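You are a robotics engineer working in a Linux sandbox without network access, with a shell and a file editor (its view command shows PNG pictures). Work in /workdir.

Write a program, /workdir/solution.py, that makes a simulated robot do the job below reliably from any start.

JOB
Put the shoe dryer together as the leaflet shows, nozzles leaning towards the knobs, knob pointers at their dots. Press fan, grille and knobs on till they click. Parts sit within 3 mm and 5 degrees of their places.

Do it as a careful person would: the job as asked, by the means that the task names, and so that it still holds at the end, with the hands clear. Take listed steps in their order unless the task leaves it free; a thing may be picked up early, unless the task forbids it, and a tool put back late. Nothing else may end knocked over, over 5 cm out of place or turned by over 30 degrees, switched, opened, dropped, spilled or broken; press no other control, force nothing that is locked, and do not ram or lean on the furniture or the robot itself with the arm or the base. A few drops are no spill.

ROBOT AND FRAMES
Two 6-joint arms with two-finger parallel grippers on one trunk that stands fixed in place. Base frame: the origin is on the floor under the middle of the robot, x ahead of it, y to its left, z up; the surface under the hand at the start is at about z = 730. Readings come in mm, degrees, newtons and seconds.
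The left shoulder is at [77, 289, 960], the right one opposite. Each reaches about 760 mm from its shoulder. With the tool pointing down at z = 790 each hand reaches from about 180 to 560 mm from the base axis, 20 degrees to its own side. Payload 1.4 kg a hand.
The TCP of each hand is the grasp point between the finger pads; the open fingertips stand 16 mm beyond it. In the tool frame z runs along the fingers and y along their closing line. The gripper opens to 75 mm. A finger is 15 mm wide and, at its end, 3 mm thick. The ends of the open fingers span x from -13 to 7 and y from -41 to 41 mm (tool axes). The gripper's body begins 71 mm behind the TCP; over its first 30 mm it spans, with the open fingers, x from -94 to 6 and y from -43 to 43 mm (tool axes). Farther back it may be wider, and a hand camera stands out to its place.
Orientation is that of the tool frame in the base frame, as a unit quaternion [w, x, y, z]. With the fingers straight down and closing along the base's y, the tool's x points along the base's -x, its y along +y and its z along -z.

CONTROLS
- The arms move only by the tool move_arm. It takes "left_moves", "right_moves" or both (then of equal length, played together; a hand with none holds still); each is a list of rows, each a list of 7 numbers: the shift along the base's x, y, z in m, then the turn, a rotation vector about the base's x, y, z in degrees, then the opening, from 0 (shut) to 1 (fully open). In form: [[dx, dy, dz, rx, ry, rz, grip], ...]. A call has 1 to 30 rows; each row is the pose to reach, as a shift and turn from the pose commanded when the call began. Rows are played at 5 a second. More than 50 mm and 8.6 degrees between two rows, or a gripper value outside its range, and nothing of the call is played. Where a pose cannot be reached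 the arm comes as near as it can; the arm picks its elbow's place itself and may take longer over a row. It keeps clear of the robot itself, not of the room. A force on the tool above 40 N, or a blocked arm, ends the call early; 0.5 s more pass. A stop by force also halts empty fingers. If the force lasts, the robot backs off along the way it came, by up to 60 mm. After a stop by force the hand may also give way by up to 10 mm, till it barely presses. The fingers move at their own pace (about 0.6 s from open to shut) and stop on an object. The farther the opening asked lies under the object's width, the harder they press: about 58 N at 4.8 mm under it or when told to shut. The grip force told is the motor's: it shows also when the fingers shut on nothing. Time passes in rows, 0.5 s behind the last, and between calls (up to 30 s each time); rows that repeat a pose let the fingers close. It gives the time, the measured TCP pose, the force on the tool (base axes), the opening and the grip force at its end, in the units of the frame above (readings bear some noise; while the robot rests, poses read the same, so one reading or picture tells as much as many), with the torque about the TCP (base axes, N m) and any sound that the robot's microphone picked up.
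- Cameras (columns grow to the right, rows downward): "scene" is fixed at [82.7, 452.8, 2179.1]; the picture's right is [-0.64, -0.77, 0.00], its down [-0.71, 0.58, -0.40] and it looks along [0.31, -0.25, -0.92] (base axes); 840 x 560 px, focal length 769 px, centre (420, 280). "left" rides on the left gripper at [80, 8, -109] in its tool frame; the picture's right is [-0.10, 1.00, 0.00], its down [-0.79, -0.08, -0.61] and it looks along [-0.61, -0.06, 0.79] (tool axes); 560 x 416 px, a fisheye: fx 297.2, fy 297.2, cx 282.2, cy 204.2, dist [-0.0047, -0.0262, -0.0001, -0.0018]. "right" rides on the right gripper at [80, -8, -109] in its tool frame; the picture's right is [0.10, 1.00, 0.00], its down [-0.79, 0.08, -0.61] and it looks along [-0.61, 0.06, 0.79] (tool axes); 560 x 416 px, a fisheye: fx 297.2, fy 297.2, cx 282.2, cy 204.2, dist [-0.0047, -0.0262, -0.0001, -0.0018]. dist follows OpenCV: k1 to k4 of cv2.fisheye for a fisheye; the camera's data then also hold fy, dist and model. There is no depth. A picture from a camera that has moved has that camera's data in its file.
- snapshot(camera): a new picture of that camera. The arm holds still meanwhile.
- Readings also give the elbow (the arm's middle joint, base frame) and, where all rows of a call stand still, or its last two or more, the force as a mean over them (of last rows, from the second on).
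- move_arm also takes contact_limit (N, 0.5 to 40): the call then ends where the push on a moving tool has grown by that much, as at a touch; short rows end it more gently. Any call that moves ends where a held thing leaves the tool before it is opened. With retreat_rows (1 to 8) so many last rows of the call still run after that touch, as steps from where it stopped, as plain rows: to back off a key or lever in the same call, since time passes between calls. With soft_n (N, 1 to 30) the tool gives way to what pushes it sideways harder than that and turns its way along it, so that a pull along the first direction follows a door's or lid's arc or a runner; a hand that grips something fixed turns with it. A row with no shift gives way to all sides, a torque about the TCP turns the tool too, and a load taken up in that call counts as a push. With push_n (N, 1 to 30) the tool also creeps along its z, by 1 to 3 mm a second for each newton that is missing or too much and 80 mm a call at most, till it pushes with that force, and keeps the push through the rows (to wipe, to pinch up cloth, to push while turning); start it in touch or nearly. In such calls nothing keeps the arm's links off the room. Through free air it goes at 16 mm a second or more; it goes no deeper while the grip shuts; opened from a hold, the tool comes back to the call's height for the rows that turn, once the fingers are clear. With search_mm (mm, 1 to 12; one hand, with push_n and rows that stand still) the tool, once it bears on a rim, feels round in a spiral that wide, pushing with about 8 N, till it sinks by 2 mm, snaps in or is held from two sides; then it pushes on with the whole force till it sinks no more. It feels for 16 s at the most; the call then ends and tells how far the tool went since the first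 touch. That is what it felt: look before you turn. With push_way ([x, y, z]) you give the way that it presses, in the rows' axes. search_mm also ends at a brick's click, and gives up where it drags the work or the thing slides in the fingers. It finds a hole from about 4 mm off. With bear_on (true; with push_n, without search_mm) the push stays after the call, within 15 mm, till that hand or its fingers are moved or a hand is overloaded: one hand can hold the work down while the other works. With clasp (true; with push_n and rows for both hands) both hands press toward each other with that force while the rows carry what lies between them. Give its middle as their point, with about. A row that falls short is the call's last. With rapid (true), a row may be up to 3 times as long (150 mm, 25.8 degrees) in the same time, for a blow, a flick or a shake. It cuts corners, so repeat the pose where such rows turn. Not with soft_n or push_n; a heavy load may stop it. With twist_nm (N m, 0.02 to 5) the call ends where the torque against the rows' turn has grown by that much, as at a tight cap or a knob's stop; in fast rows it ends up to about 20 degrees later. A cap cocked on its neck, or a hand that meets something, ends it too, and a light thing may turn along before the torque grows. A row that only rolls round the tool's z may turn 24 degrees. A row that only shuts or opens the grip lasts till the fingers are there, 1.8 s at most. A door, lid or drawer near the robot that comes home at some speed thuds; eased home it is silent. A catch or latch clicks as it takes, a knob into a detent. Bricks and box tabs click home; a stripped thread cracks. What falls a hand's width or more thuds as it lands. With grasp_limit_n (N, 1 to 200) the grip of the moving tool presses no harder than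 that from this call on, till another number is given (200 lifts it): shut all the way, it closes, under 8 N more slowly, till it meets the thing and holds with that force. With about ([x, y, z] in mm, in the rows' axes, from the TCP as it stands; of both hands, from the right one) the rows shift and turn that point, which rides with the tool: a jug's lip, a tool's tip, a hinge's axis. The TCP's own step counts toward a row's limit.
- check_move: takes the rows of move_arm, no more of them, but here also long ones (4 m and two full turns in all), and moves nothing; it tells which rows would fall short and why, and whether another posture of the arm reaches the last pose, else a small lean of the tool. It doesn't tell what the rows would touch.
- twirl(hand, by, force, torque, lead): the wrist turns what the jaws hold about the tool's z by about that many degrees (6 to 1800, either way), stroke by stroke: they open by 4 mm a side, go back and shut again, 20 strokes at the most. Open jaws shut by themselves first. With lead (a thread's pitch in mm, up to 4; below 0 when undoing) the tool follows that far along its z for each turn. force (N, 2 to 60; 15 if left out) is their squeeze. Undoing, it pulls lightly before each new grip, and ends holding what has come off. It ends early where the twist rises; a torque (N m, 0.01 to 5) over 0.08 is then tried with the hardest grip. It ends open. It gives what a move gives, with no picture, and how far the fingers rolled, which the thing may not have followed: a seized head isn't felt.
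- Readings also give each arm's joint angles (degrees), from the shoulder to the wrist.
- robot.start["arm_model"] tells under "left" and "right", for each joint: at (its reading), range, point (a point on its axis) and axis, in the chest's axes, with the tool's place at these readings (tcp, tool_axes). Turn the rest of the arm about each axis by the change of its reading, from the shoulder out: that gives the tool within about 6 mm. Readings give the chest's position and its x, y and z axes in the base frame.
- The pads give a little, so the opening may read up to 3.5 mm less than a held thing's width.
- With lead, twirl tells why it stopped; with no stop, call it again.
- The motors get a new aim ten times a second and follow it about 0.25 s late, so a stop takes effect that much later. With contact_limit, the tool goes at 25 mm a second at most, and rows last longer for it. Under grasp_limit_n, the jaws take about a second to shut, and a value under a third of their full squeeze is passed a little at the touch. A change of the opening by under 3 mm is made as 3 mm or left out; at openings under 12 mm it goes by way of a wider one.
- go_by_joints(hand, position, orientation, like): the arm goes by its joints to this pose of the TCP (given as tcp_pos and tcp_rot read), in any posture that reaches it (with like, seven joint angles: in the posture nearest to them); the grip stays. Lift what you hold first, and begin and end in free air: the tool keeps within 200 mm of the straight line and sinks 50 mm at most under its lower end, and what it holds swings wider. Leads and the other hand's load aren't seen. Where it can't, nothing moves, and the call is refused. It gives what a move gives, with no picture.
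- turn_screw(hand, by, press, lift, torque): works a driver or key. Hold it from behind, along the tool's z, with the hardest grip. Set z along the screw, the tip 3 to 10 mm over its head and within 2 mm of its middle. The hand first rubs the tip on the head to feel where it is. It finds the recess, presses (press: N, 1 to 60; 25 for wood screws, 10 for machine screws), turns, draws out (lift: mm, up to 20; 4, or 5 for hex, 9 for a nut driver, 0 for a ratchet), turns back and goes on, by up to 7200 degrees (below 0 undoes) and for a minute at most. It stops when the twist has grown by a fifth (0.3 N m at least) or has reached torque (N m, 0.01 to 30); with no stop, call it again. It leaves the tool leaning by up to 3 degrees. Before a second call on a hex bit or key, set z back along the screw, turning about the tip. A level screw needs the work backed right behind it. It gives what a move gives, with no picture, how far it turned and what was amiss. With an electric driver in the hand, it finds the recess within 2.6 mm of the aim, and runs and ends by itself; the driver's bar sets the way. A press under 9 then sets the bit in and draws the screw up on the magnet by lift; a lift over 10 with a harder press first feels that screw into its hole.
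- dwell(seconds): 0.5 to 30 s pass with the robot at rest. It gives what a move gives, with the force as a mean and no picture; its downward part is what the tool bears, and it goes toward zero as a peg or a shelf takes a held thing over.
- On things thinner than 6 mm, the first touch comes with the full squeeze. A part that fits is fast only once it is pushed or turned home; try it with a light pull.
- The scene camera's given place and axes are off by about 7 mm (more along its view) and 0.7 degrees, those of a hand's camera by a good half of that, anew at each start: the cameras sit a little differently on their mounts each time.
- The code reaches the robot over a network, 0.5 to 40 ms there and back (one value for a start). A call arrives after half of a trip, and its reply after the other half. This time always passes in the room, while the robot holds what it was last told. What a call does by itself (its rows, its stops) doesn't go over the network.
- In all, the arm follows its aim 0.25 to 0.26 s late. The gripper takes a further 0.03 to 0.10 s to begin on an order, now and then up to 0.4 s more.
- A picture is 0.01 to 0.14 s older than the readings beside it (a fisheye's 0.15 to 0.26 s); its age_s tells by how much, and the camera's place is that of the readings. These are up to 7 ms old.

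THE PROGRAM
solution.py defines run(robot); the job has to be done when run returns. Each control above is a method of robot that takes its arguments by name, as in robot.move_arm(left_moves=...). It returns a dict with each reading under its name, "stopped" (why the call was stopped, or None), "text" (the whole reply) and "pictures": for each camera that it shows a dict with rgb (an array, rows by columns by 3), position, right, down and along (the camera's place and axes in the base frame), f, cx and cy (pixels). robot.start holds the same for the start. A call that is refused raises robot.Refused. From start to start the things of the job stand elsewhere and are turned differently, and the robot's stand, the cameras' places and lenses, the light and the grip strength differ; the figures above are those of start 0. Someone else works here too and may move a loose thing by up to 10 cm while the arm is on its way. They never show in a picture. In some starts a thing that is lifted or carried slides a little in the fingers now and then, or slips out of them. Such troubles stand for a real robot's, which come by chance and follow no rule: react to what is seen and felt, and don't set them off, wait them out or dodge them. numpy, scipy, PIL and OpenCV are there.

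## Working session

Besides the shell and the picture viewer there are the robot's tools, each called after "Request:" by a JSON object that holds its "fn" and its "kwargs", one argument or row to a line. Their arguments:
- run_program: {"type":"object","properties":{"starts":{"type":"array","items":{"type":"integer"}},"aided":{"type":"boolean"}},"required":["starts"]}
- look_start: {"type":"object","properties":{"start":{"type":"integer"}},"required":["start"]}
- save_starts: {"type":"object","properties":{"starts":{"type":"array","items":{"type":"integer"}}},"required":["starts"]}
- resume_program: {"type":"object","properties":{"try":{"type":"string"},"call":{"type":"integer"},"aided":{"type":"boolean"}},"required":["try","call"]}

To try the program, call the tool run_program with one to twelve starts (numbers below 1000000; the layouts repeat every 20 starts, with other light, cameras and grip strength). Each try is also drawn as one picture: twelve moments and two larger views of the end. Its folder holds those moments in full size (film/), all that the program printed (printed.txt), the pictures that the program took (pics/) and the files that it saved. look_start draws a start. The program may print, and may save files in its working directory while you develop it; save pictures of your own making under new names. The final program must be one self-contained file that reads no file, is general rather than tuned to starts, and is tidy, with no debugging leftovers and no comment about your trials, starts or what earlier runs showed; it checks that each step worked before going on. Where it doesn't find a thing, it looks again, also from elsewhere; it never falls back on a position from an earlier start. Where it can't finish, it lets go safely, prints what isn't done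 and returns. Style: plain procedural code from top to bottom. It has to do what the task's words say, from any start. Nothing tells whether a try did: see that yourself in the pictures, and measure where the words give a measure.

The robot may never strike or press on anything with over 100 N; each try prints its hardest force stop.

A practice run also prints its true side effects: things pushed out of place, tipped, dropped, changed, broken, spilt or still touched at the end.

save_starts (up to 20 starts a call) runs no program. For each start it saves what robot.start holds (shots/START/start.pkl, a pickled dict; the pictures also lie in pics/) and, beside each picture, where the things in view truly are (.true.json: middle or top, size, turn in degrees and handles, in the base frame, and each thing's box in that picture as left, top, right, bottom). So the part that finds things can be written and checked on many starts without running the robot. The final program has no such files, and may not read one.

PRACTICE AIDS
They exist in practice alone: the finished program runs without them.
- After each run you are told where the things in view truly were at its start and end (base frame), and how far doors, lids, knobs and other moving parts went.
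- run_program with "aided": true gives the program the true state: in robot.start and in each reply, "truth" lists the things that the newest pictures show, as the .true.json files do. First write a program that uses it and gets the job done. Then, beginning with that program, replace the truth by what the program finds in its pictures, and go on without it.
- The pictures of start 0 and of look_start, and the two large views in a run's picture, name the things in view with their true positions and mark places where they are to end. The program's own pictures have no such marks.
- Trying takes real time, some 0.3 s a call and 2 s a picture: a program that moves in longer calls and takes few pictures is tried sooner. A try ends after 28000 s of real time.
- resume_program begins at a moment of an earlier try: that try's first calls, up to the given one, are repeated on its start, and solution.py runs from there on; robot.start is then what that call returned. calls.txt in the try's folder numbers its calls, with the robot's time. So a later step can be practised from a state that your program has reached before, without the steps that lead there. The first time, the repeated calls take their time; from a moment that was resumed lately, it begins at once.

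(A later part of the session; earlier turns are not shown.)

```bash
cd /workdir; cat src/m10_handling.py
```

```text
# ---------------------------------------------------------------- taking and putting

HOVER = 4
FEELING_FORCE = 4
ENTERED = 2.6
ASTRAY = 9
SLIDING_FORCE = 4


def load_pose(arm):
    return tool_now(arm) @ arm['in hand']


def still_held(world, arm):
    """Whether the fingers still have their part; if not, it is looked for below them."""
    if arm['held'] is not None and arm['width'] < 5:
        part, arm['held'] = arm['held'], None
        note('LOST', None, part['kind'], None, load_pose(arm)[:3, 3])  # DBG
        forget(world, part)
        straight(world, arm, shift(z=30) @ tool_now(arm))
        look_for_missing(world, load_pose(arm)[:3, 3])
    return arm['held'] is not None


def let_go(world, arm, move):
    """Loosen the fingers, so that the part comes to rest between them, then open them and draw the hand back."""
    for opening in (arm['width'] + 6, max(move['room'], arm['width'] + 12)):
        set_opening(world, arm, opening)
    arm['held'] = None
    straight(world, arm, tool_now(arm) @ shift(z=-move['back']), 8)


def take(world, move):
    """Pick a part up. True if it is in the fingers."""
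    arm, part, grasp = move['arm'], move['part'], move['grasp']
    use_arm(world, arm)
    set_opening(world, arm, move['gape'])
    tool = part['pose'] @ grasp @ move['skewing']
    if travel(world, arm, joints_for(arm, tool @ shift(z=-move['back']))):
        if not check_part(world, arm, part):
            return False
        tool = part['pose'] @ grasp @ move['skewing']
        if straight(world, arm, tool @ shift(z=-9), 9) and settle(world, arm, tool, -tool[:3, Z], 0.8):
            x, _, z, _, pitch, _ = gap(PAD, inv(tool_now(arm)) @ tool @ PAD)
            set_opening(world, arm, 0)
            note('shut', None, part['kind'], None, arm['width'], move['width'], [x, z, pitch], arm['force'])  # DBG
            if -6.5 < arm['width'] - move['width'] < 5:
                arm['held'], arm['in hand'] = part, PAD @ shift(x, 0, z) @ rot(Y, pitch) @ inv(PAD) @ inv(grasp)
                arm['play'], arm['before slip'] = HOLDING + TWISTING * min(move['skew'], 20) / 20, []
                straight(world, arm, shift(z=lift_from(part['pose'])) @ tool, 6)
                if still_held(world, arm):
                    check_load(world, arm)
                return arm['held'] is part
            part.setdefault('bad grasps', []).append(grasp)
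        set_opening(world, arm, move['gape'])
        straight(world, arm, tool @ shift(z=-move['back']))
    note('MISSED', None, part['kind'], None)  # DBG
    part.setdefault('missed by ' + arm['name'], []).append(tool)
    find_again(world, part)
    return False


def slide(world, move):
    """Press a fingertip on a part and draw it along the ground."""
    arm, part, step = move['arm'], move['part'], move['step']
    note('SLIDE', None, part['kind'], None, arm['name'], middle_of(part), step, move['tool'][:3, Z], len(getattr(world['robot'], 'log', [])))  # DBG
    use_arm(world, arm)
    set_opening(world, arm, 0)
    before, part['slides'] = middle_of(part), part.get('slides', 0) + 1
    if not travel(world, arm, joints_for(arm, shift(z=LIFT) @ move['tool'])) or not check_part(world, arm, part):
        return
    tool = shift(*middle_of(part) - before) @ move['tool']
    if straight(world, arm, shift(z=4) @ tool, 6):
        shares = np.concatenate([np.zeros(5), np.linspace(0, 1, int(norm(step) / 4) + 2), np.ones(2)])
        tools = shift(*np.outer(shares, step).T) @ tool
        forces = SLIDING_FORCE * (np.outer(shares > 0, 0.5 * unit(step)) - np.outer(np.minimum(np.arange(len(shares)) / 4, 1), UP))
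        path = [joints + leaning(arm, joints, force, at[:3, 3]) for joints, force, at in zip(joints_near(arm, tools), forces, tools)]
        if all(play(world, arm, path[first:first + 30], first > 0) for first in range(0, len(path), 30)):
            part['pose'] = shift(*step) @ part['pose']
        note('slid', None, part['kind'], None, gap(tools[-1], tool_now(arm)), arm['force'])  # DBG
    straight(world, arm, shift(z=LIFT) @ tool_now(arm), 6)
    find_again(world, part)


def bear(world, arm, pose, force, heading=(0, 0, 0), rows=4):
    """Send the held part to a pose, leaning so that it bears there with this force (N).

    heading: the way that it is to move, against which the joints' friction is made up for.
    """
    tool = pose @ inv(arm['in hand'])
    joints = joints_near(arm, tool)
    ahead = np.clip((joints_near(arm, shift(*np.multiply(4, heading)) @ tool) - joints) / 0.3, -1, 1)
    aim = joints + leaning(arm, joints, force, pose[:3, 3]) + SLACK * ahead
    return play(world, arm, np.linspace(arm['aim'], aim, rows + 1)[1:], True) and arm['width'] > 5


def ease_off(world, arm):
    bear(world, arm, load_pose(arm), 0 * UP)


def has_sunk(depths):
    return depths[-1] > np.median(depths[:max(len(depths) // 3, 1)]) + ENTERED


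def feel_in(world, arm, spot, strokes):
    """Slide and twist the held part to and fro on the rim till it sinks, and follow it down. Gives its depths."""
    rim, centre, drag = spot['pose'][Z, 3] + spot['depth'], np.zeros(3), 0.3 * FEELING_FORCE
    depths, end, idle = [rim - load_pose(arm)[Z, 3]], np.zeros(3), 0
    most_twist = 0 if spot['clicks'] else np.clip(joint_room(arm, tool_now(arm)) - 1, 0, 4.5)
    while depths[-1] < spot['depth'] - 1.8 and len(depths) < strokes + 9:
        sunk = has_sunk(depths)
        if idle > (strokes if abs(depths[0]) < ENTERED and not sunk else 4):
            break
        angle = np.radians(204 * len(depths) + 7 * strokes)
        way = np.array([np.cos(angle), np.sin(angle), 0])
        follows = not idle and (sunk or depths[-1] > ENTERED)
        twist = (-1) ** len(depths) * np.clip(0.5 * len(depths) - 1.5, 0, most_twist)
        twist = np.clip(gap(spot['pose'], load_pose(arm))[5], -most_twist, most_twist) if sunk or follows else twist
        height = max(spot['depth'] - (depths[-1] + 6 if sunk or follows else depths[0] + 1), -1)
        aim = shift(*centre[:2], height) @ nudge(spot['pose'], [0, 0, 0, 0, 0, twist])
        if follows:
            going = bear(world, arm, aim, -FEELING_FORCE * UP, -UP, 3)
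        else:
            radius = 1.5 if sunk else min(2.05 + 0.15 * len(depths), 4.2)
            going = bear(world, arm, shift(*radius * way) @ aim, drag * way - FEELING_FORCE * UP, way, 5)
            last, end = end, gap(spot['pose'], load_pose(arm))[:3] * [1, 1, 0]
            if idle and not sunk:
                centre = np.clip(centre - 0.15 * (last + end), -3.5, 3.5)
                drag = np.clip(drag + 0.08 * (radius - (end - last) @ way / 2), 0, 0.5 * FEELING_FORCE)
        depths.append(rim - load_pose(arm)[Z, 3])
        note('  stroke', None, len(depths), None, depths[-1], gap(spot['pose'], load_pose(arm))[[0, 1, 3, 4, 5]], arm['force'], drag, centre[:2])  # DBG
        idle = 0 if has_sunk(depths) and depths[-1] > max(depths[:-1]) + 0.8 else idle + 1
        if not going or norm(end) > ASTRAY:
            break
    return depths


def hover(world, arm, spot):
    """Hold the part just above a place, going by pictures of both. False if the arm is stopped."""
    for _ in range(2):
        check_load(world, arm)
        tool = shift(z=spot['depth'] + spot['neck'] + HOVER) @ spot['pose'] @ inv(arm['in hand'])
        far = norm(gap(tool_now(arm), tool)) > 12
        if joint_room(arm, tool) < 0 or (far and not straight(world, arm, shift(z=6) @ tool, 6)) or not settle(world, arm, tool):
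            return False
    return True


def correct_depth(arm, higher):
    """The held part was felt to be so much higher than thought: shift it along the line of sight, as no picture can."""
    sight = unit(carry(arm['in hand'], SHAPES[arm['held']['kind']]['middle']) - arm['mount'][:3, 3])
    rise = (tool_now(arm)[:3, :3] @ sight)[Z]
    note('correct', None, arm['held']['kind'], None, higher, rise)  # DBG
    if abs(rise) > 0.5:
        arm['in hand'] = shift(*sight * higher / rise) @ arm['in hand']


def insert(world, arm, spot):
    """Get the held part into its hole or onto its shaft. True if it went in."""
    for strokes in (10, 16, 17, 18, 19):
        if not hover(world, arm, spot):
            return False
        on_rim = shift(z=spot['depth'] - 1) @ spot['pose']
        bear(world, arm, on_rim, 0 * UP, -UP, 3 + spot['neck'] // 3)
        bear(world, arm, on_rim, -FEELING_FORCE * UP, -UP, 3)
        note('landed', None, arm['held']['kind'], None, gap(on_rim, load_pose(arm)), arm['force'])  # DBG
        if load_pose(arm)[Z, 3] > on_rim[Z, 3] - 4:
            look(world, arm)
            note('loaded', None, arm['held']['kind'], None, gap(on_rim, load_pose(arm)))  # DBG
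        depths = feel_in(world, arm, spot, strokes)
        beside = norm(gap(spot['pose'], load_pose(arm))[:2]) > ASTRAY or depths[-1] > spot['depth'] + 7
        if arm['width'] > 5 and not beside and (has_sunk(depths) or depths[-1] > max(spot['depth'] - 3, 3.5)):
            return True
        ease_off(world, arm)
        if arm['width'] < 5 or not straight(world, arm, shift(z=12 + spot['neck'] + max(depths[-1], 0)) @ tool_now(arm), 4):
            return False
        if not beside and not -1.5 < np.median(depths) < 4:
            correct_depth(arm, np.clip(np.median(depths), -6, 6))
    return False


def set_pointer(world, arm, spot):
    """Turn the knob on its shaft till the pointer shows at its dot. True if it does."""
    for _ in range(5):
        check_load(world, arm)
        error = gap(spot['pose'], load_pose(arm))[5]
        note('pointer', None, arm['held']['kind'], None, error, arm['held']['pointer seen'])  # DBG
        if arm['held']['pointer seen'] and abs(error) < 1.5:
            return True
        bear(world, arm, spot['pose'] @ rot(Z, -0.3 * np.sign(error)), -2 * UP, rows=3 + int(abs(error) / 5))
    return False


def press_home(world, arm, spot):
    """Press the held part down, harder and harder, till it clicks. True if it did."""
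    for hardest in (26, 29, 31):
        for force in range(8, 41, 3):
            if 'snap' in world['heard'] or arm['force'][Z] > hardest - 1.5 or load_pose(arm)[Z, 3] < spot['pose'][Z, 3] - 12:
                break
            going = bear(world, arm, spot['pose'], -force * UP, -UP, 3)
            note('  press', None, force, None, gap(spot['pose'], load_pose(arm)), arm['force'], world['heard'])  # DBG
            if not going:
                break
        bear(world, arm, spot['pose'], 0 * UP, rows=8)
        if 'snap' in world['heard']:
            return True
        grip_anew(world, arm, spot)
        if arm['held']['kind'].endswith('knob') and not set_pointer(world, arm, spot):
            break
    return False


def grip_anew(world, arm, spot):
    """Loosen the fingers, so that the part rights itself in its place, and grip it there."""
    ease_off(world, arm)
    set_opening(world, arm, arm['width'] + 9)
    settle(world, arm, shift(z=1) @ spot['pose'] @ inv(arm['in hand']), within=0.8)
    set_opening(world, arm, 0)


def put(world, move):
    """Bring the held part to its place and let it go there. False if it is still in the fingers, or lost."""
    arm, part, spot = move['arm'], move['part'], move['to']
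    above = shift(z=max(lift_from(spot['pose']), spot['depth'] + 18)) @ spot['pose'] @ inv(arm['in hand'])
    if joint_room(arm, above) < 0 or not travel(world, arm, joints_for(arm, above)):
        return False
    world['heard'] = []
    if spot['depth']:
        done = insert(world, arm, spot)
        if done and spot['clicks']:
            if load_pose(arm)[Z, 3] > spot['pose'][Z, 3] + 3.5:
                grip_anew(world, arm, spot)
            done = (not part['kind'].endswith('knob') or set_pointer(world, arm, spot)) and press_home(world, arm, spot)
    else:
        done = hover(world, arm, spot) and bear(world, arm, shift(z=-1) @ spot['pose'], -1.5 * UP, -UP)
    if not done:
        straight(world, arm, above, 6)
        return False
    ease_off(world, arm)
    let_go(world, arm, move)
    part.update(pose=spot['rest'], information=spread(3, 3))
    return True
```

```bash
cd /workdir; cat src/m11_job.py
```

```text
# ---------------------------------------------------------------- the job

EASY = 3.5


def spare_parts(world, kind=None):
    return [part for part in world['parts'] if 'home' not in part and kind in (None, part['kind'])]


def first_of(moves):
    return next((move for move in moves if move is not None), None)


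def carry_out(world, move):
    """Slide a part, or take it and put it down again: at its goal or, where that fails, at a spare place."""
    if 'step' in move:
        return slide(world, move)
    arm, part, goal = move['arm'], move['part'], move['goal']
    note('MOVE', None, part['kind'], None, arm['name'], middle_of(part), part['pose'][Z, Z], 'to', move['to']['pose'][:3, 3], move['to']['pose'][Z, Z], 'skew', move['skew'], 'slant', move['slant'], len(move['chain']), len(getattr(world['robot'], 'log', [])), time.time() - world['t0'])  # DBG
    if not take(world, move):
        return
    for _ in range(4):
        if put(world, move):
            views = [look(world, arm)]
            if not move['last']:
                part['detours'] = part.get('detours', 0) + 1
                find_again(world, part, views)
            elif check_seat(world, part, move['to'], views) or goal['clicks']:
                part['home'] = goal['part'] = move['to']
            return
        note('NOT PUT', None, part['kind'], None)  # DBG
        if not still_held(world, arm):
            return
        if move['last']:
            goal.setdefault('missed by ' + arm['name'], []).append(move['last grasp'])
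        check_load(world, arm)
        move = plan_moves(world, part, goal, True)[1] or move
    put_back(world, arm, move)


def put_back(world, arm, move):
    """Lower the held part onto a free spot of the board, as it is held, and let it go there."""
    part = arm['held']
    solids = obstacles(world, arm, [part])
    spots = [place(shift(*spot['pose'][:2, 3]) @ rot(Z, yaw) @ set_down(part['kind'], frame(part['pose'][:3, :3], 0)))
             for spot in spare_places('grille', solids, world['random']) for yaw in range(-90, 91, 30)]
    tools = np.array([spot['pose'] for spot in spots]) @ inv(arm['in hand'])
    room = np.minimum(joint_room(arm, tools), joint_room(arm, shift(z=LIFT) @ tools))
    room[room > 0] = np.minimum(room[room > 0], arm_clearance(arm, joints_for(arm, tools[room > 0]), load_spheres(arm), solids) + 9)
    if not any(put(world, dict(move, to=spots[k])) for k in np.argsort(-room)[:4] if still_held(world, arm)):
        let_go(world, arm, move)
    find_again(world, part)


def next_move(world, kind, places):
    """The first move towards the first of the places, with the parts shared out among them in the easiest way."""
    parts = spare_parts(world, kind)
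    plans = [[plan_moves(world, part, goal, False) for part in parts] for goal in places[:len(parts)]]
    chosen = linear_sum_assignment([[min(cost, 2 * EASY) for cost, _ in row] for row in plans])[1][0]
    cost, move = plans[0][chosen]
    for part in parts[chosen:] + parts[:chosen]:
        if cost < EASY or (move is not None and part is not parts[chosen]):
            break
        cost, move = min([(cost, move), plan_moves(world, part, places[0], True)], key=lambda plan: plan[0])
    note('plan', None, kind, None, cost, [c for c, _ in plans[0]])  # DBG
    return move


def clearing_move(world, kind, goal):
    """A move that gets another part out of the way of one of this kind; None if there is none."""
    goals = {kind: places[-1] for kind, places in leaflet_steps()}
    for part in spare_parts(world, kind):
        near = sorted(spare_parts(world), key=lambda other: norm(middle_of(other) - middle_of(part)))[1:4]
        near = [other for other in near if norm(middle_of(other) - middle_of(part)) < 160]
        keep_free = [solid(*middle_of(part)[:2], 130, 130, TABLE, 0, 130)]
        for without in [[other] for other in near] + [near] * (len(near) > 1):
            if plan_moves(world, part, goal, True, without=without)[1] is not None:
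                for other in without:
                    move = plan_moves(world, other, goals[other['kind']], True, True, keep_free)[1]
                    if move is not None:
                        return move
    return None


def early_move(world, part, goal, built, gone):
    """A move for a part that would be hard to take once these solids are built and those parts gone; else None."""
    if cost_to_take(world, part, part['pose'], SKEWS[:1], built, gone) < 1.5:
        return None
    now, later = cost_to_take(world, part, part['pose'], SKEWS), cost_to_take(world, part, part['pose'], SKEWS, built, gone)
    move = plan_moves(world, part, goal, True, True, built)[1] if later > now + 0.7 else None
    return safer(world, move) or (plan_slide(world, part, goal) if later == np.inf else None)


def fetch_early(world, steps):
    """Move to spare places those parts that the growing dryer would bar the way to."""
    built, gone = [], []
    for kind, places in steps:
        built += [body for goal in places[:-1] for body in moved(goal['pose'], SHAPES[kind]['solids'])]
        for _ in range(3 * len(places)):
            move = first_of(early_move(world, part, places[-1], built, gone) for part in spare_parts(world, kind))
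            if move is None:
                break
            note('early', None, kind, None, middle_of(move['part']))  # DBG
            carry_out(world, move)
        built += moved(places[-1]['pose'], SHAPES[kind]['solids'])
        gone += spare_parts(world, kind)


def fill_places(world, kind, places):
    """Fit parts of a kind into the places, one after the other. True if all are filled."""
    for _ in range(10 * len(places)):
        empty = [goal for goal in places if 'part' not in goal]
        if empty and not spare_parts(world, kind):
            look_for_missing(world)
        if not empty or not spare_parts(world, kind):
            break
        move = (safer(world, next_move(world, kind, empty))
                or first_of(plan_slide(world, part, empty[0]) for part in spare_parts(world, kind))
                or clearing_move(world, kind, empty[0]))
        if move is None:
            note('NO PLAN', None, kind, None)  # DBG
            for part in spare_parts(world, kind):
                find_again(world, part)
            if 'looked again' in empty[0]:
                break
            empty[0]['looked again'] = True
        else:
            carry_out(world, move)
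    return all('part' in goal for goal in places)


def assemble(world):
    """Go through the leaflet's steps; gives the kinds of parts that are not fitted."""
    steps = leaflet_steps()
    for k, (kind, places) in enumerate(steps):
        if k == 0 or kind == 'long duct':
            fetch_early(world, steps[k:])
        if not fill_places(world, kind, places):
            return [kind for kind, _ in steps[k:]]
    return []


def run(robot):
    world = new_world(robot)
    left_out = assemble(world) if survey(world) else list(SHAPES)
    for arm in world['arms']:
        park(world, arm)
    print('Not fitted: ' + ', '.join(left_out) if left_out else 'The shoe dryer is put together.')
```

```bash
cd /workdir; cat src/m03_kit.py src/m09_finding.py; cat full_run.py rec.py
```

```text
# ---------------------------------------------------------------- the base and its board

TABLE, BOARD = -69.0, -58.0
TABLE_FRONT = -230
BASE_HALF = (85, 140)
WELL_X, WELL_RADIUS = 21, 38.7
SOCKETS = [(x, y) for x in (49, -49) for y in (98, -98)]
SLOTS = [(17, 58), (17, -58)]
SHAFTS = {'heat knob': (-57, 32), 'timer knob': (-57, -32)}
HOLDERS = [(x, y) for x in (-6, 79) for y in (195, 270, 345)] + [(x, y) for x in (-6, 89) for y in (-215, -340)]
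HOLDER_TOP, HOLDER_OUTER, HOLDER_INNER = -38, (21.3, 25.3), (11.65, 15.66)
CRADLES = [(-106, 280.5), (-106, 345.7)]
CRADLE_TOP, CRADLE_OUTER, CRADLE_INNER = -46, (26.2, 14.5), (18.8, 6.6)
BOARD_MIDDLE, BOARD_HALF = (-35, 0), (160, 390)


def rectangle_edge(middle, half, z, count, brighter_outside):
    """Rows of (point, tangent) along a rectangle; the picture gets brighter to the tangent's right."""
    rows = []
    for way in np.array([[1, 0], [0, 1], [-1, 0], [0, -1]]):
        along = np.array([-way[1], way[0]])
        for t in (np.arange(count) + 0.5) / count * 2 - 1:
            x, y = middle + way * half + along * t * (np.array(half) - 3.5)
            rows.append([x, y, z, *(along if brighter_outside else -along), 0])
    return rows


def circle_edge(middle, radius, count, brighter_outside):
    sense = 1 if brighter_outside else -1
    return [[middle[0] + radius * np.cos(t), middle[1] + radius * np.sin(t), 0, -sense * np.sin(t), sense * np.cos(t), 0]
            for t in np.arange(count) * 2 * np.pi / count]


def kit_edges():
    rows = circle_edge((WELL_X, 0), WELL_RADIUS, 32, True) + rectangle_edge(BOARD_MIDDLE, BOARD_HALF, BOARD - 1, 24, False)
    for socket in SOCKETS:
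        rows += rectangle_edge(socket, (11.15, 15.15), 0, 4, True)
    for slot in SLOTS:
        rows += rectangle_edge(slot, (18.2, 6.2), 0, 4, True)
    for x, y in SHAFTS.values():
        rows += circle_edge((x, y), 14.35, 16, False) + circle_edge((x, y), 16.5, 16, True)
        rows += circle_edge((x + 21, y), 2.3, 4, True)
    for places, top, outer, inner in ((HOLDERS, HOLDER_TOP, HOLDER_OUTER, HOLDER_INNER),
                                      (CRADLES, CRADLE_TOP, CRADLE_OUTER, CRADLE_INNER)):
        for place in places:
            rows += rectangle_edge(place, outer, top, 3, False) + rectangle_edge(place, inner, top, 3, True)
    return np.array(rows)


KIT_EDGES = kit_edges()
BASE = solid(0, 0, *BASE_HALF, BOARD, 0, 20)
GROUND = [solid(0, 0, 2000, 2000, TABLE - 300, TABLE), solid(*BOARD_MIDDLE, *BOARD_HALF, TABLE, BOARD)]
WALLS = [solid(0, 940, 2000, 300, TABLE, 1500), solid(900, 0, 300, 2000, TABLE, 1500)]
CLOTH = moved(shift(135, -535) @ rot(Z, -58), [solid(0, 0, 120, 55, TABLE, TABLE + 35, 45)])
FIXTURES = ([BASE] + [solid(*at, *HOLDER_OUTER, BOARD, HOLDER_TOP) for at in HOLDERS]
            + [solid(*at, *CRADLE_OUTER, BOARD, CRADLE_TOP) for at in CRADLES])
HOLES = ([solid(*at, 11, 15, -30, 9) for at in SOCKETS] + [solid(*at, 18, 6, -30, 9) for at in SLOTS]
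         + [solid(WELL_X, 0, WELL_RADIUS, WELL_RADIUS, -45, 9, WELL_RADIUS)])
WELL_WALLS = [body for turn in range(0, 360, 45)
              for body in moved(shift(WELL_X) @ rot(Z, turn), [solid(WELL_RADIUS + 20, 0, 20, 30, BOARD, 0)])]


def around(solids, point):
    """The solids as they matter for a part at this point: in the well, its walls stand for the base."""
    if np.hypot(point[X] - WELL_X, point[Y]) > 20:
        return solids
    return [body for body in solids if body is not BASE] + WELL_WALLS


def find_base(view):
    """Camera pose from matching the pattern of the base's top in the picture, and the match's quality."""
    cell, size = 2.0, 170
    x, y = (np.indices((2 * size + 1, 2 * size + 1)) - size) * cell
    pixels = project(view, np.stack([x, y, 0 * x], -1))
    seen = sample(view['open'], pixels) > 0.99
    top = sample(view['rgb'].min(2), pixels)
    top = np.where(seen, top, np.percentile(top[seen], 75)).astype(np.float32)
    x, y = (np.indices((105, 161)) - np.array([52, 80])[:, None, None]) * cell
    best = -1, view['pose']
    for yaw in range(-12, 13, 3):
        for scale in (0.88, 0.94, 1, 1.06, 1.12):
            points = carry(rot(Z, -yaw), np.stack([x, y, 0 * x - 1], -1)) / scale
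            pattern = (distance_to(BASE, points) < 0) & np.all([distance_to(hole, points) > 0 for hole in HOLES], 0)
            _, score, _, (column, row) = cv2.minMaxLoc(
                cv2.matchTemplate(top, pattern.astype(np.float32), cv2.TM_CCOEFF_NORMED))
            if score > best[0]:
                pose = rot(Z, -yaw) @ shift(-(row + 52 - size) * cell, -(column + 80 - size) * cell) @ view['pose']
                pose[:3, 3] /= scale
                best = score, pose
    return best[1], best[0]


def fit_camera(view, reaches, screens):
    """Move the view's pose until the kit's edges fall on the picture's; gives information and edges matched."""
    start, prior = view['pose'], spread(15, 4)
    edges = KIT_EDGES[~hidden(start[:3, 3], KIT_EDGES[:, :3], screens, 2)]
    edges = edges[(edges[:, Z] == 0) | ~hidden(start[:3, 3], edges[:, :3], [BASE], 2)]
    for reach in reaches:
        pixels, normals, slopes = edge_geometry(view, edges[:, :3], edges[:, 3:])
        offsets = np.arange(-reach - 1.25, reach + 1.3, 0.5)
        colours = sample(view['rgb'], pixels[:, None] + offsets[:, None] * normals[:, None])
        profile = np.where(edges[:, Z, None] == 0, colours.min(2), colours[..., 0])
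        offsets = (offsets[3:] + offsets[:-3]) / 2
        found, strength = best_peak(profile[:, 3:] - profile[:, :-3], offsets, np.exp(-0.5 * (offsets / reach) ** 2))
        in_view = sample(view['open'], pixels) > 0.99
        use = in_view & (strength > 7)
        rows = -motion_rows(edges[use, :3], slopes[use], view['pose'][:3, 3])
        step, information = robust_step(rows, found[use], reach / 4, prior, gap(view['pose'], start))
        view['pose'] = nudge(view['pose'], step)
    matched = int(np.sum(np.abs(found[use] - rows @ step) < 0.5))
    return information, matched, matched / max(in_view.sum(), 1)


# ---------------------------------------------------------------- keeping track of the parts

HOLDING = np.array([0.7, 0.5, 0.7, 0.5, 0.8, 0.5])
SLIPPING = np.array([4.0, 0.5, 5.0, 0.5, 7.0, 0.5])
TWISTING = np.array([0, 0, 0, 2.5, 0, 2.5])
ACROSS_SIGHT = 1.8


def note(*words):  # DBG
    pass  # DBG


def screens_of(world, part):
    return FIXTURES + loose_solids(world, [part])


def middle_of(part):
    return carry(part['pose'], SHAPES[part['kind']]['middle'])


def missing_parts(world):
    kinds = [part['kind'] for part in world['parts']]
    return {kind: COUNTS.get(kind, 1) - kinds.count(kind) for kind in SHAPES if kinds.count(kind) < COUNTS.get(kind, 1)}


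def forget(world, part):
    world['parts'] = [other for other in world['parts'] if other is not part]


def views_of_area(world, region, count, earlier=()):
    x, y = np.meshgrid(*(np.linspace(low, high, int((high - low) / 40) + 2) for low, high in region.T[:2]))
    points = np.column_stack([x.ravel(), y.ravel(), np.full(x.size, -40)])
    points[distance_to(BASE, points) < 0, Z] = 10
    return look_from(world, choose_views(world, world['arms'], points, (260, 360), count, [view['pose'] for view in earlier]))


def views_of_part(world, part, count, earlier=()):
    points = carry(part['pose'], SHAPES[part['kind']]['inside'][:14])
    points[:, Z] = np.where(distance_to(BASE, points) < 1, 2, points[:, Z])
    arms = [arm for arm in world['arms'] if arm['held'] is None]
    return look_from(world, choose_views(world, arms, points, (200, 280), count, [view['pose'] for view in earlier], [part]))


def look_closer(world, part, views=()):
    """Look at a part from more sides and put its pose right. If it doesn't show there, it is forgotten."""
    views = list(views)
    for count in (3 - min(len(views), 1), 2):
        views += views_of_part(world, part, count, views)
        kinds = [kind for kind in missing_parts(world) if kind.endswith('duct') and part['kind'].endswith('duct')]
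        guesses = [(kind, part['pose']) for kind in dict.fromkeys([part['kind']] + kinds)]
        finding = best_reading(views, guesses, screens_of(world, part), world['random']) if views else part
        note('closer', views[-1] if views else None, finding['kind'], finding['pose'], gap(part['pose'], finding['pose']), finding['quality'], len(views))  # DBG
        if finding['quality'] > BEYOND_DOUBT:
            break
    if finding['quality'] > SURE_ENOUGH:
        part.update(finding)
        return True
    forget(world, part)
    return False


def add_parts(world, views, region):
    """Add the missing parts that the views show in a region, and make sure of the doubtful ones."""
    findings = find_parts(views, missing_parts(world), region, loose_solids(world), world['random'])
    for finding in findings:
        note('found', None, finding['kind'], None, middle_of(finding), finding['pose'][Z, Z], finding['quality'])  # DBG
        if finding['quality'] > BEYOND_DOUBT and finding['kind'] in missing_parts(world):
            world['parts'].append(finding)
    doubtful = [finding for finding in findings if finding['quality'] <= BEYOND_DOUBT]
    for k, finding in enumerate(doubtful):
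        if finding['kind'] in missing_parts(world):
            world['parts'].append(finding)
            world['unseen'] += [body for other in doubtful[k + 1:] for body in moved(other['pose'], SHAPES[other['kind']]['solids'])]
            look_closer(world, finding, showing(views, middle_of(finding))[:4])
            world['unseen'] = []


def look_for_missing(world, near=None):
    """Search for the missing parts: round a point, if one is given, and then on the whole table."""
    regions = [(WHOLE_TABLE, 14)] * 2
    if near is not None:
        regions.insert(0, (np.clip(near + np.array([[-170, -170, -999], [170, 170, 999]]), *WHOLE_TABLE), 7))
    views = []
    for region, count in regions:
        if missing_parts(world):
            views += views_of_area(world, region + [[50, 50, 0], [-50, -50, 0]], count, views)
            add_parts(world, views, region)


def find_again(world, part, views=()):
    """Find a part that isn't quite where it was thought to be."""
    if not look_closer(world, part, views):
        look_for_missing(world, middle_of(part))


def survey(world):
    """Calibrate both arms against the base, and find the leaflet and the parts. False if the base doesn't show."""
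    world['unseen'] = [solid(0, 0, 600, 900, TABLE, 50), solid(450, 330, 300, 330, TABLE, 330)]
    first, second = world['arms']
    for arm in world['arms']:
        follow(world, arm, [parking(arm)])
    if not find_kit(world, first):
        return False
    second['kit guess'] = inv(first['stand'])
    set_calibration(second, second['calibration'])
    if not find_kit(world, second):
        return False
    for arm in world['arms']:
        set_opening(world, arm, 0)
    views = views_of_area(world, np.array([[-190, -470], [290, 470]]), 22)
    for arm in world['arms']:
        own = [view for view in views if view['arm'] is arm]
        while not own:
            own = look_from(world, choose_views(world, [arm], np.array([[-50, 200.0 * arm['side'], BOARD]]), (260, 360), 2))
        colour = np.median(np.vstack([board_colours(view) for view in own]), 0)
        arm['tint'] = colour / colour[1]
    for _ in range(2):
        for view in views:
            label_hues(view, view['arm']['tint'], world['leaflet'])
        world['leaflet'] = world['leaflet'] or find_leaflet(views, world['random'])
    world['unseen'] = []
    add_parts(world, views, WHOLE_TABLE)
    look_for_missing(world)
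    return True


def check_part(world, arm, part):
    """Look at a part from where the hand is about to take it, and refine its pose. False if it is elsewhere."""
    view, before = look(world, arm), part['pose']
    prior = inv(inv(part['information'] + spread(10, 15)) + inv(spread(1, 1.5)))
    finding = match([view], part['kind'], before, screens_of(world, part), (4, 3, 2, 1.5), prior)
    note('check', view, part['kind'], finding['pose'], gap(before, finding['pose']), finding['fit'], finding['quality'])  # DBG
    just_found = part.pop('doubted', False)
    if finding['quality'] < 0.3:
        if not just_found:
            part['doubted'] = True
            find_again(world, part)
        return just_found
    part.update(pose=finding['pose'], information=finding['information'] + prior)
    if part['kind'].endswith('knob'):
        read_marks([view], part)
    return norm(gap(before, part['pose'])[3:]) < 10


def match_load(world, arm, view, in_hand, may_slip):
    """The finding of the held part, about as it is thought to sit in the hand or, with may_slip, farther from that."""
    kind, tool = arm['held']['kind'], view['pose'] @ inv(arm['mount'])
    expected, pivot = tool @ in_hand, shift(*SHAPES[kind]['middle'])
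    lever = np.eye(6)
    lever[:3, 3:] = np.radians(np.cross(np.eye(3), (in_hand @ pivot - PAD)[:3, 3])).T
    lever = np.kron(np.eye(2), tool[:3, :3]) @ lever
    scatter = lever @ np.diag(arm['play'] ** 2 + may_slip * SLIPPING ** 2) @ lever.T
    sight = unit((expected @ pivot - view['pose'])[:3, 3])
    scatter[:3, :3] += ACROSS_SIGHT ** 2 * (np.eye(3) - np.outer(sight, sight))
    count, reaches = (14, (9, 7, 5, 4, 3, 2, 1.5)) if may_slip else (4, (6, 4, 3, 2, 1.5))
    steps = np.vstack([np.zeros(6), world['random'].multivariate_normal(np.zeros(6), scatter, count)])
    tried = [match([view], kind, nudge(expected @ pivot, step) @ inv(pivot), screens_of(world, arm['held']), reaches,
                   inv(scatter), expected) for step in steps]
    for finding in tried:
        step = gap(expected @ pivot, finding['pose'] @ pivot)
        finding['quality'] -= 0.012 * step @ inv(scatter) @ step
    return best_of(tried)


def check_load(world, arm):
    """Look at the part in the fingers and refine how it is held, allowing for a slip, or for one that only seemed so."""
    view, part = look(world, arm), arm['held']
    tool = view['pose'] @ inv(arm['mount'])
    best = best_of([match_load(world, arm, view, hold, False) for hold in [arm['in hand']] + arm['before slip']])
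    slipped = match_load(world, arm, view, arm['in hand'], True)
    if slipped['quality'] > 1.2 * best['quality'] + 0.1:
        best, arm['before slip'] = slipped, arm['before slip'] or [arm['in hand']]
    view['load'] = tool, arm['in hand'], solids_near(screens_of(world, part), tool[:3, 3], 260), arm['play']  # DBG
    note('load', view, part['kind'], best['pose'], gap(arm['in hand'], inv(tool) @ best['pose']), best['fit'], best['quality'], 'SLIPPED' * (best is slipped), view['anchored'])  # DBG
    if best['fit'] > 0.15:
        part['pose'] = best['pose']
        arm['in hand'] = inv(tool) @ (read_marks([view], part, 0.5) if part['kind'].endswith('knob') else part)['pose']


def is_off(part, pose, mm=2.5, degrees=4):
    """Whether the part is away from this pose, but for turns that leave it the same."""
    error = gap(pose @ shift(*SHAPES[part['kind']]['middle']), part['pose'] @ shift(*SHAPES[part['kind']]['middle']))
    period = SHAPES[part['kind']]['period']
    ahead = inv(pose) @ part['pose']
    twist = (np.degrees(np.arctan2(ahead[Y, X], ahead[X, X])) + period / 2) % period - period / 2
    return norm(error[:3]) > mm or max(angle_between(ahead[:3, Z], UP), abs(twist)) > degrees


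def check_seat(world, part, goal, views):
    """Whether the views, or more from other sides, show the part at home in its place."""
    kind, screens = part['kind'], screens_of(world, part)
    for count, enough, lead in ((0, 0.5, 0.05), (2, 0.42, 0), (2, 0.35, -0.03)):
        views = views + (views_of_part(world, part, count, views) if count else [])
        home = match(views, kind, goal['pose'], screens, prior=spread((1, 1, 2.5), 1.5))
        rivals = [match(views, kind, shift(*world['random'].normal(0, 4, 2), z) @ goal['pose'], screens, (8, 6, 4, 3, 2, 1.5),
                        spread(6, 4), shift(z=z) @ goal['pose']) for z in np.arange(4, goal['depth'] + 3, 3.0)]
        rivals = [rival for rival in rivals if is_off(rival, goal['pose'], 4, 8)]
        best = best_of([dict(home, quality=home['quality'] - lead)] + rivals)
        note('seat', views[-1], kind, home['pose'], gap(goal['pose'], home['pose']), home['fit'], home['quality'], 'rivals', [f['quality'] * 10 for f in rivals])  # DBG
        if home['quality'] > enough and not is_off(best, goal['pose']):
            part['pose'] = goal['pose']
            return True
    part['pose'] = best['pose']
    if not look_closer(world, part, views):
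        look_for_missing(world, middle_of(part))
        return False
    if not is_off(part, goal['pose']):
        part['pose'] = goal['pose']
    return part['pose'] is goal['pose']
import sys,traceback
sys.path.insert(0,'/workdir')
import dev
from dev import *
from rec import Rec
def run(robot):
    r=Rec(robot);made=[]
    orig=dev.new_world
    def nw(rb):
        w=orig(rb);w['t0']=time.time();made.append(w);CUR.append(w);return w
    dev.new_world=nw
    try:dev.run(r)
    except Exception:print(traceback.format_exc()[-700:])
    finally:
        save_tiles();r.save();w=made[0];print(len(r.log),'calls',round(time.time()-w['t0']),'s')
        pickle.dump({k:v for k,v in w.items() if k!='robot'},open('world.pkl','wb'))
"""dev: recording proxy for the robot"""
import pickle,time,cv2,numpy as np
class Rec:
    def __init__(s,robot):
        s.truth=None;s.r=robot;s.start=robot.start;s.Refused=robot.Refused;s.log=[('start',{},robot.start)]
    def __getattr__(s,n):
        f=getattr(s.r,n)
        def g(**kw):
            r=f(**kw)
            if n=='snapshot':t=r.get('truth');s.truth=t['things'] if isinstance(t,dict) else t
            s.log.append((n,kw,{k:v for k,v in r.items() if k!='pictures'}));return r
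        return g
    def save(s,**extra):pickle.dump(dict(log=s.log,**extra),open('log.pkl','wb'))
```

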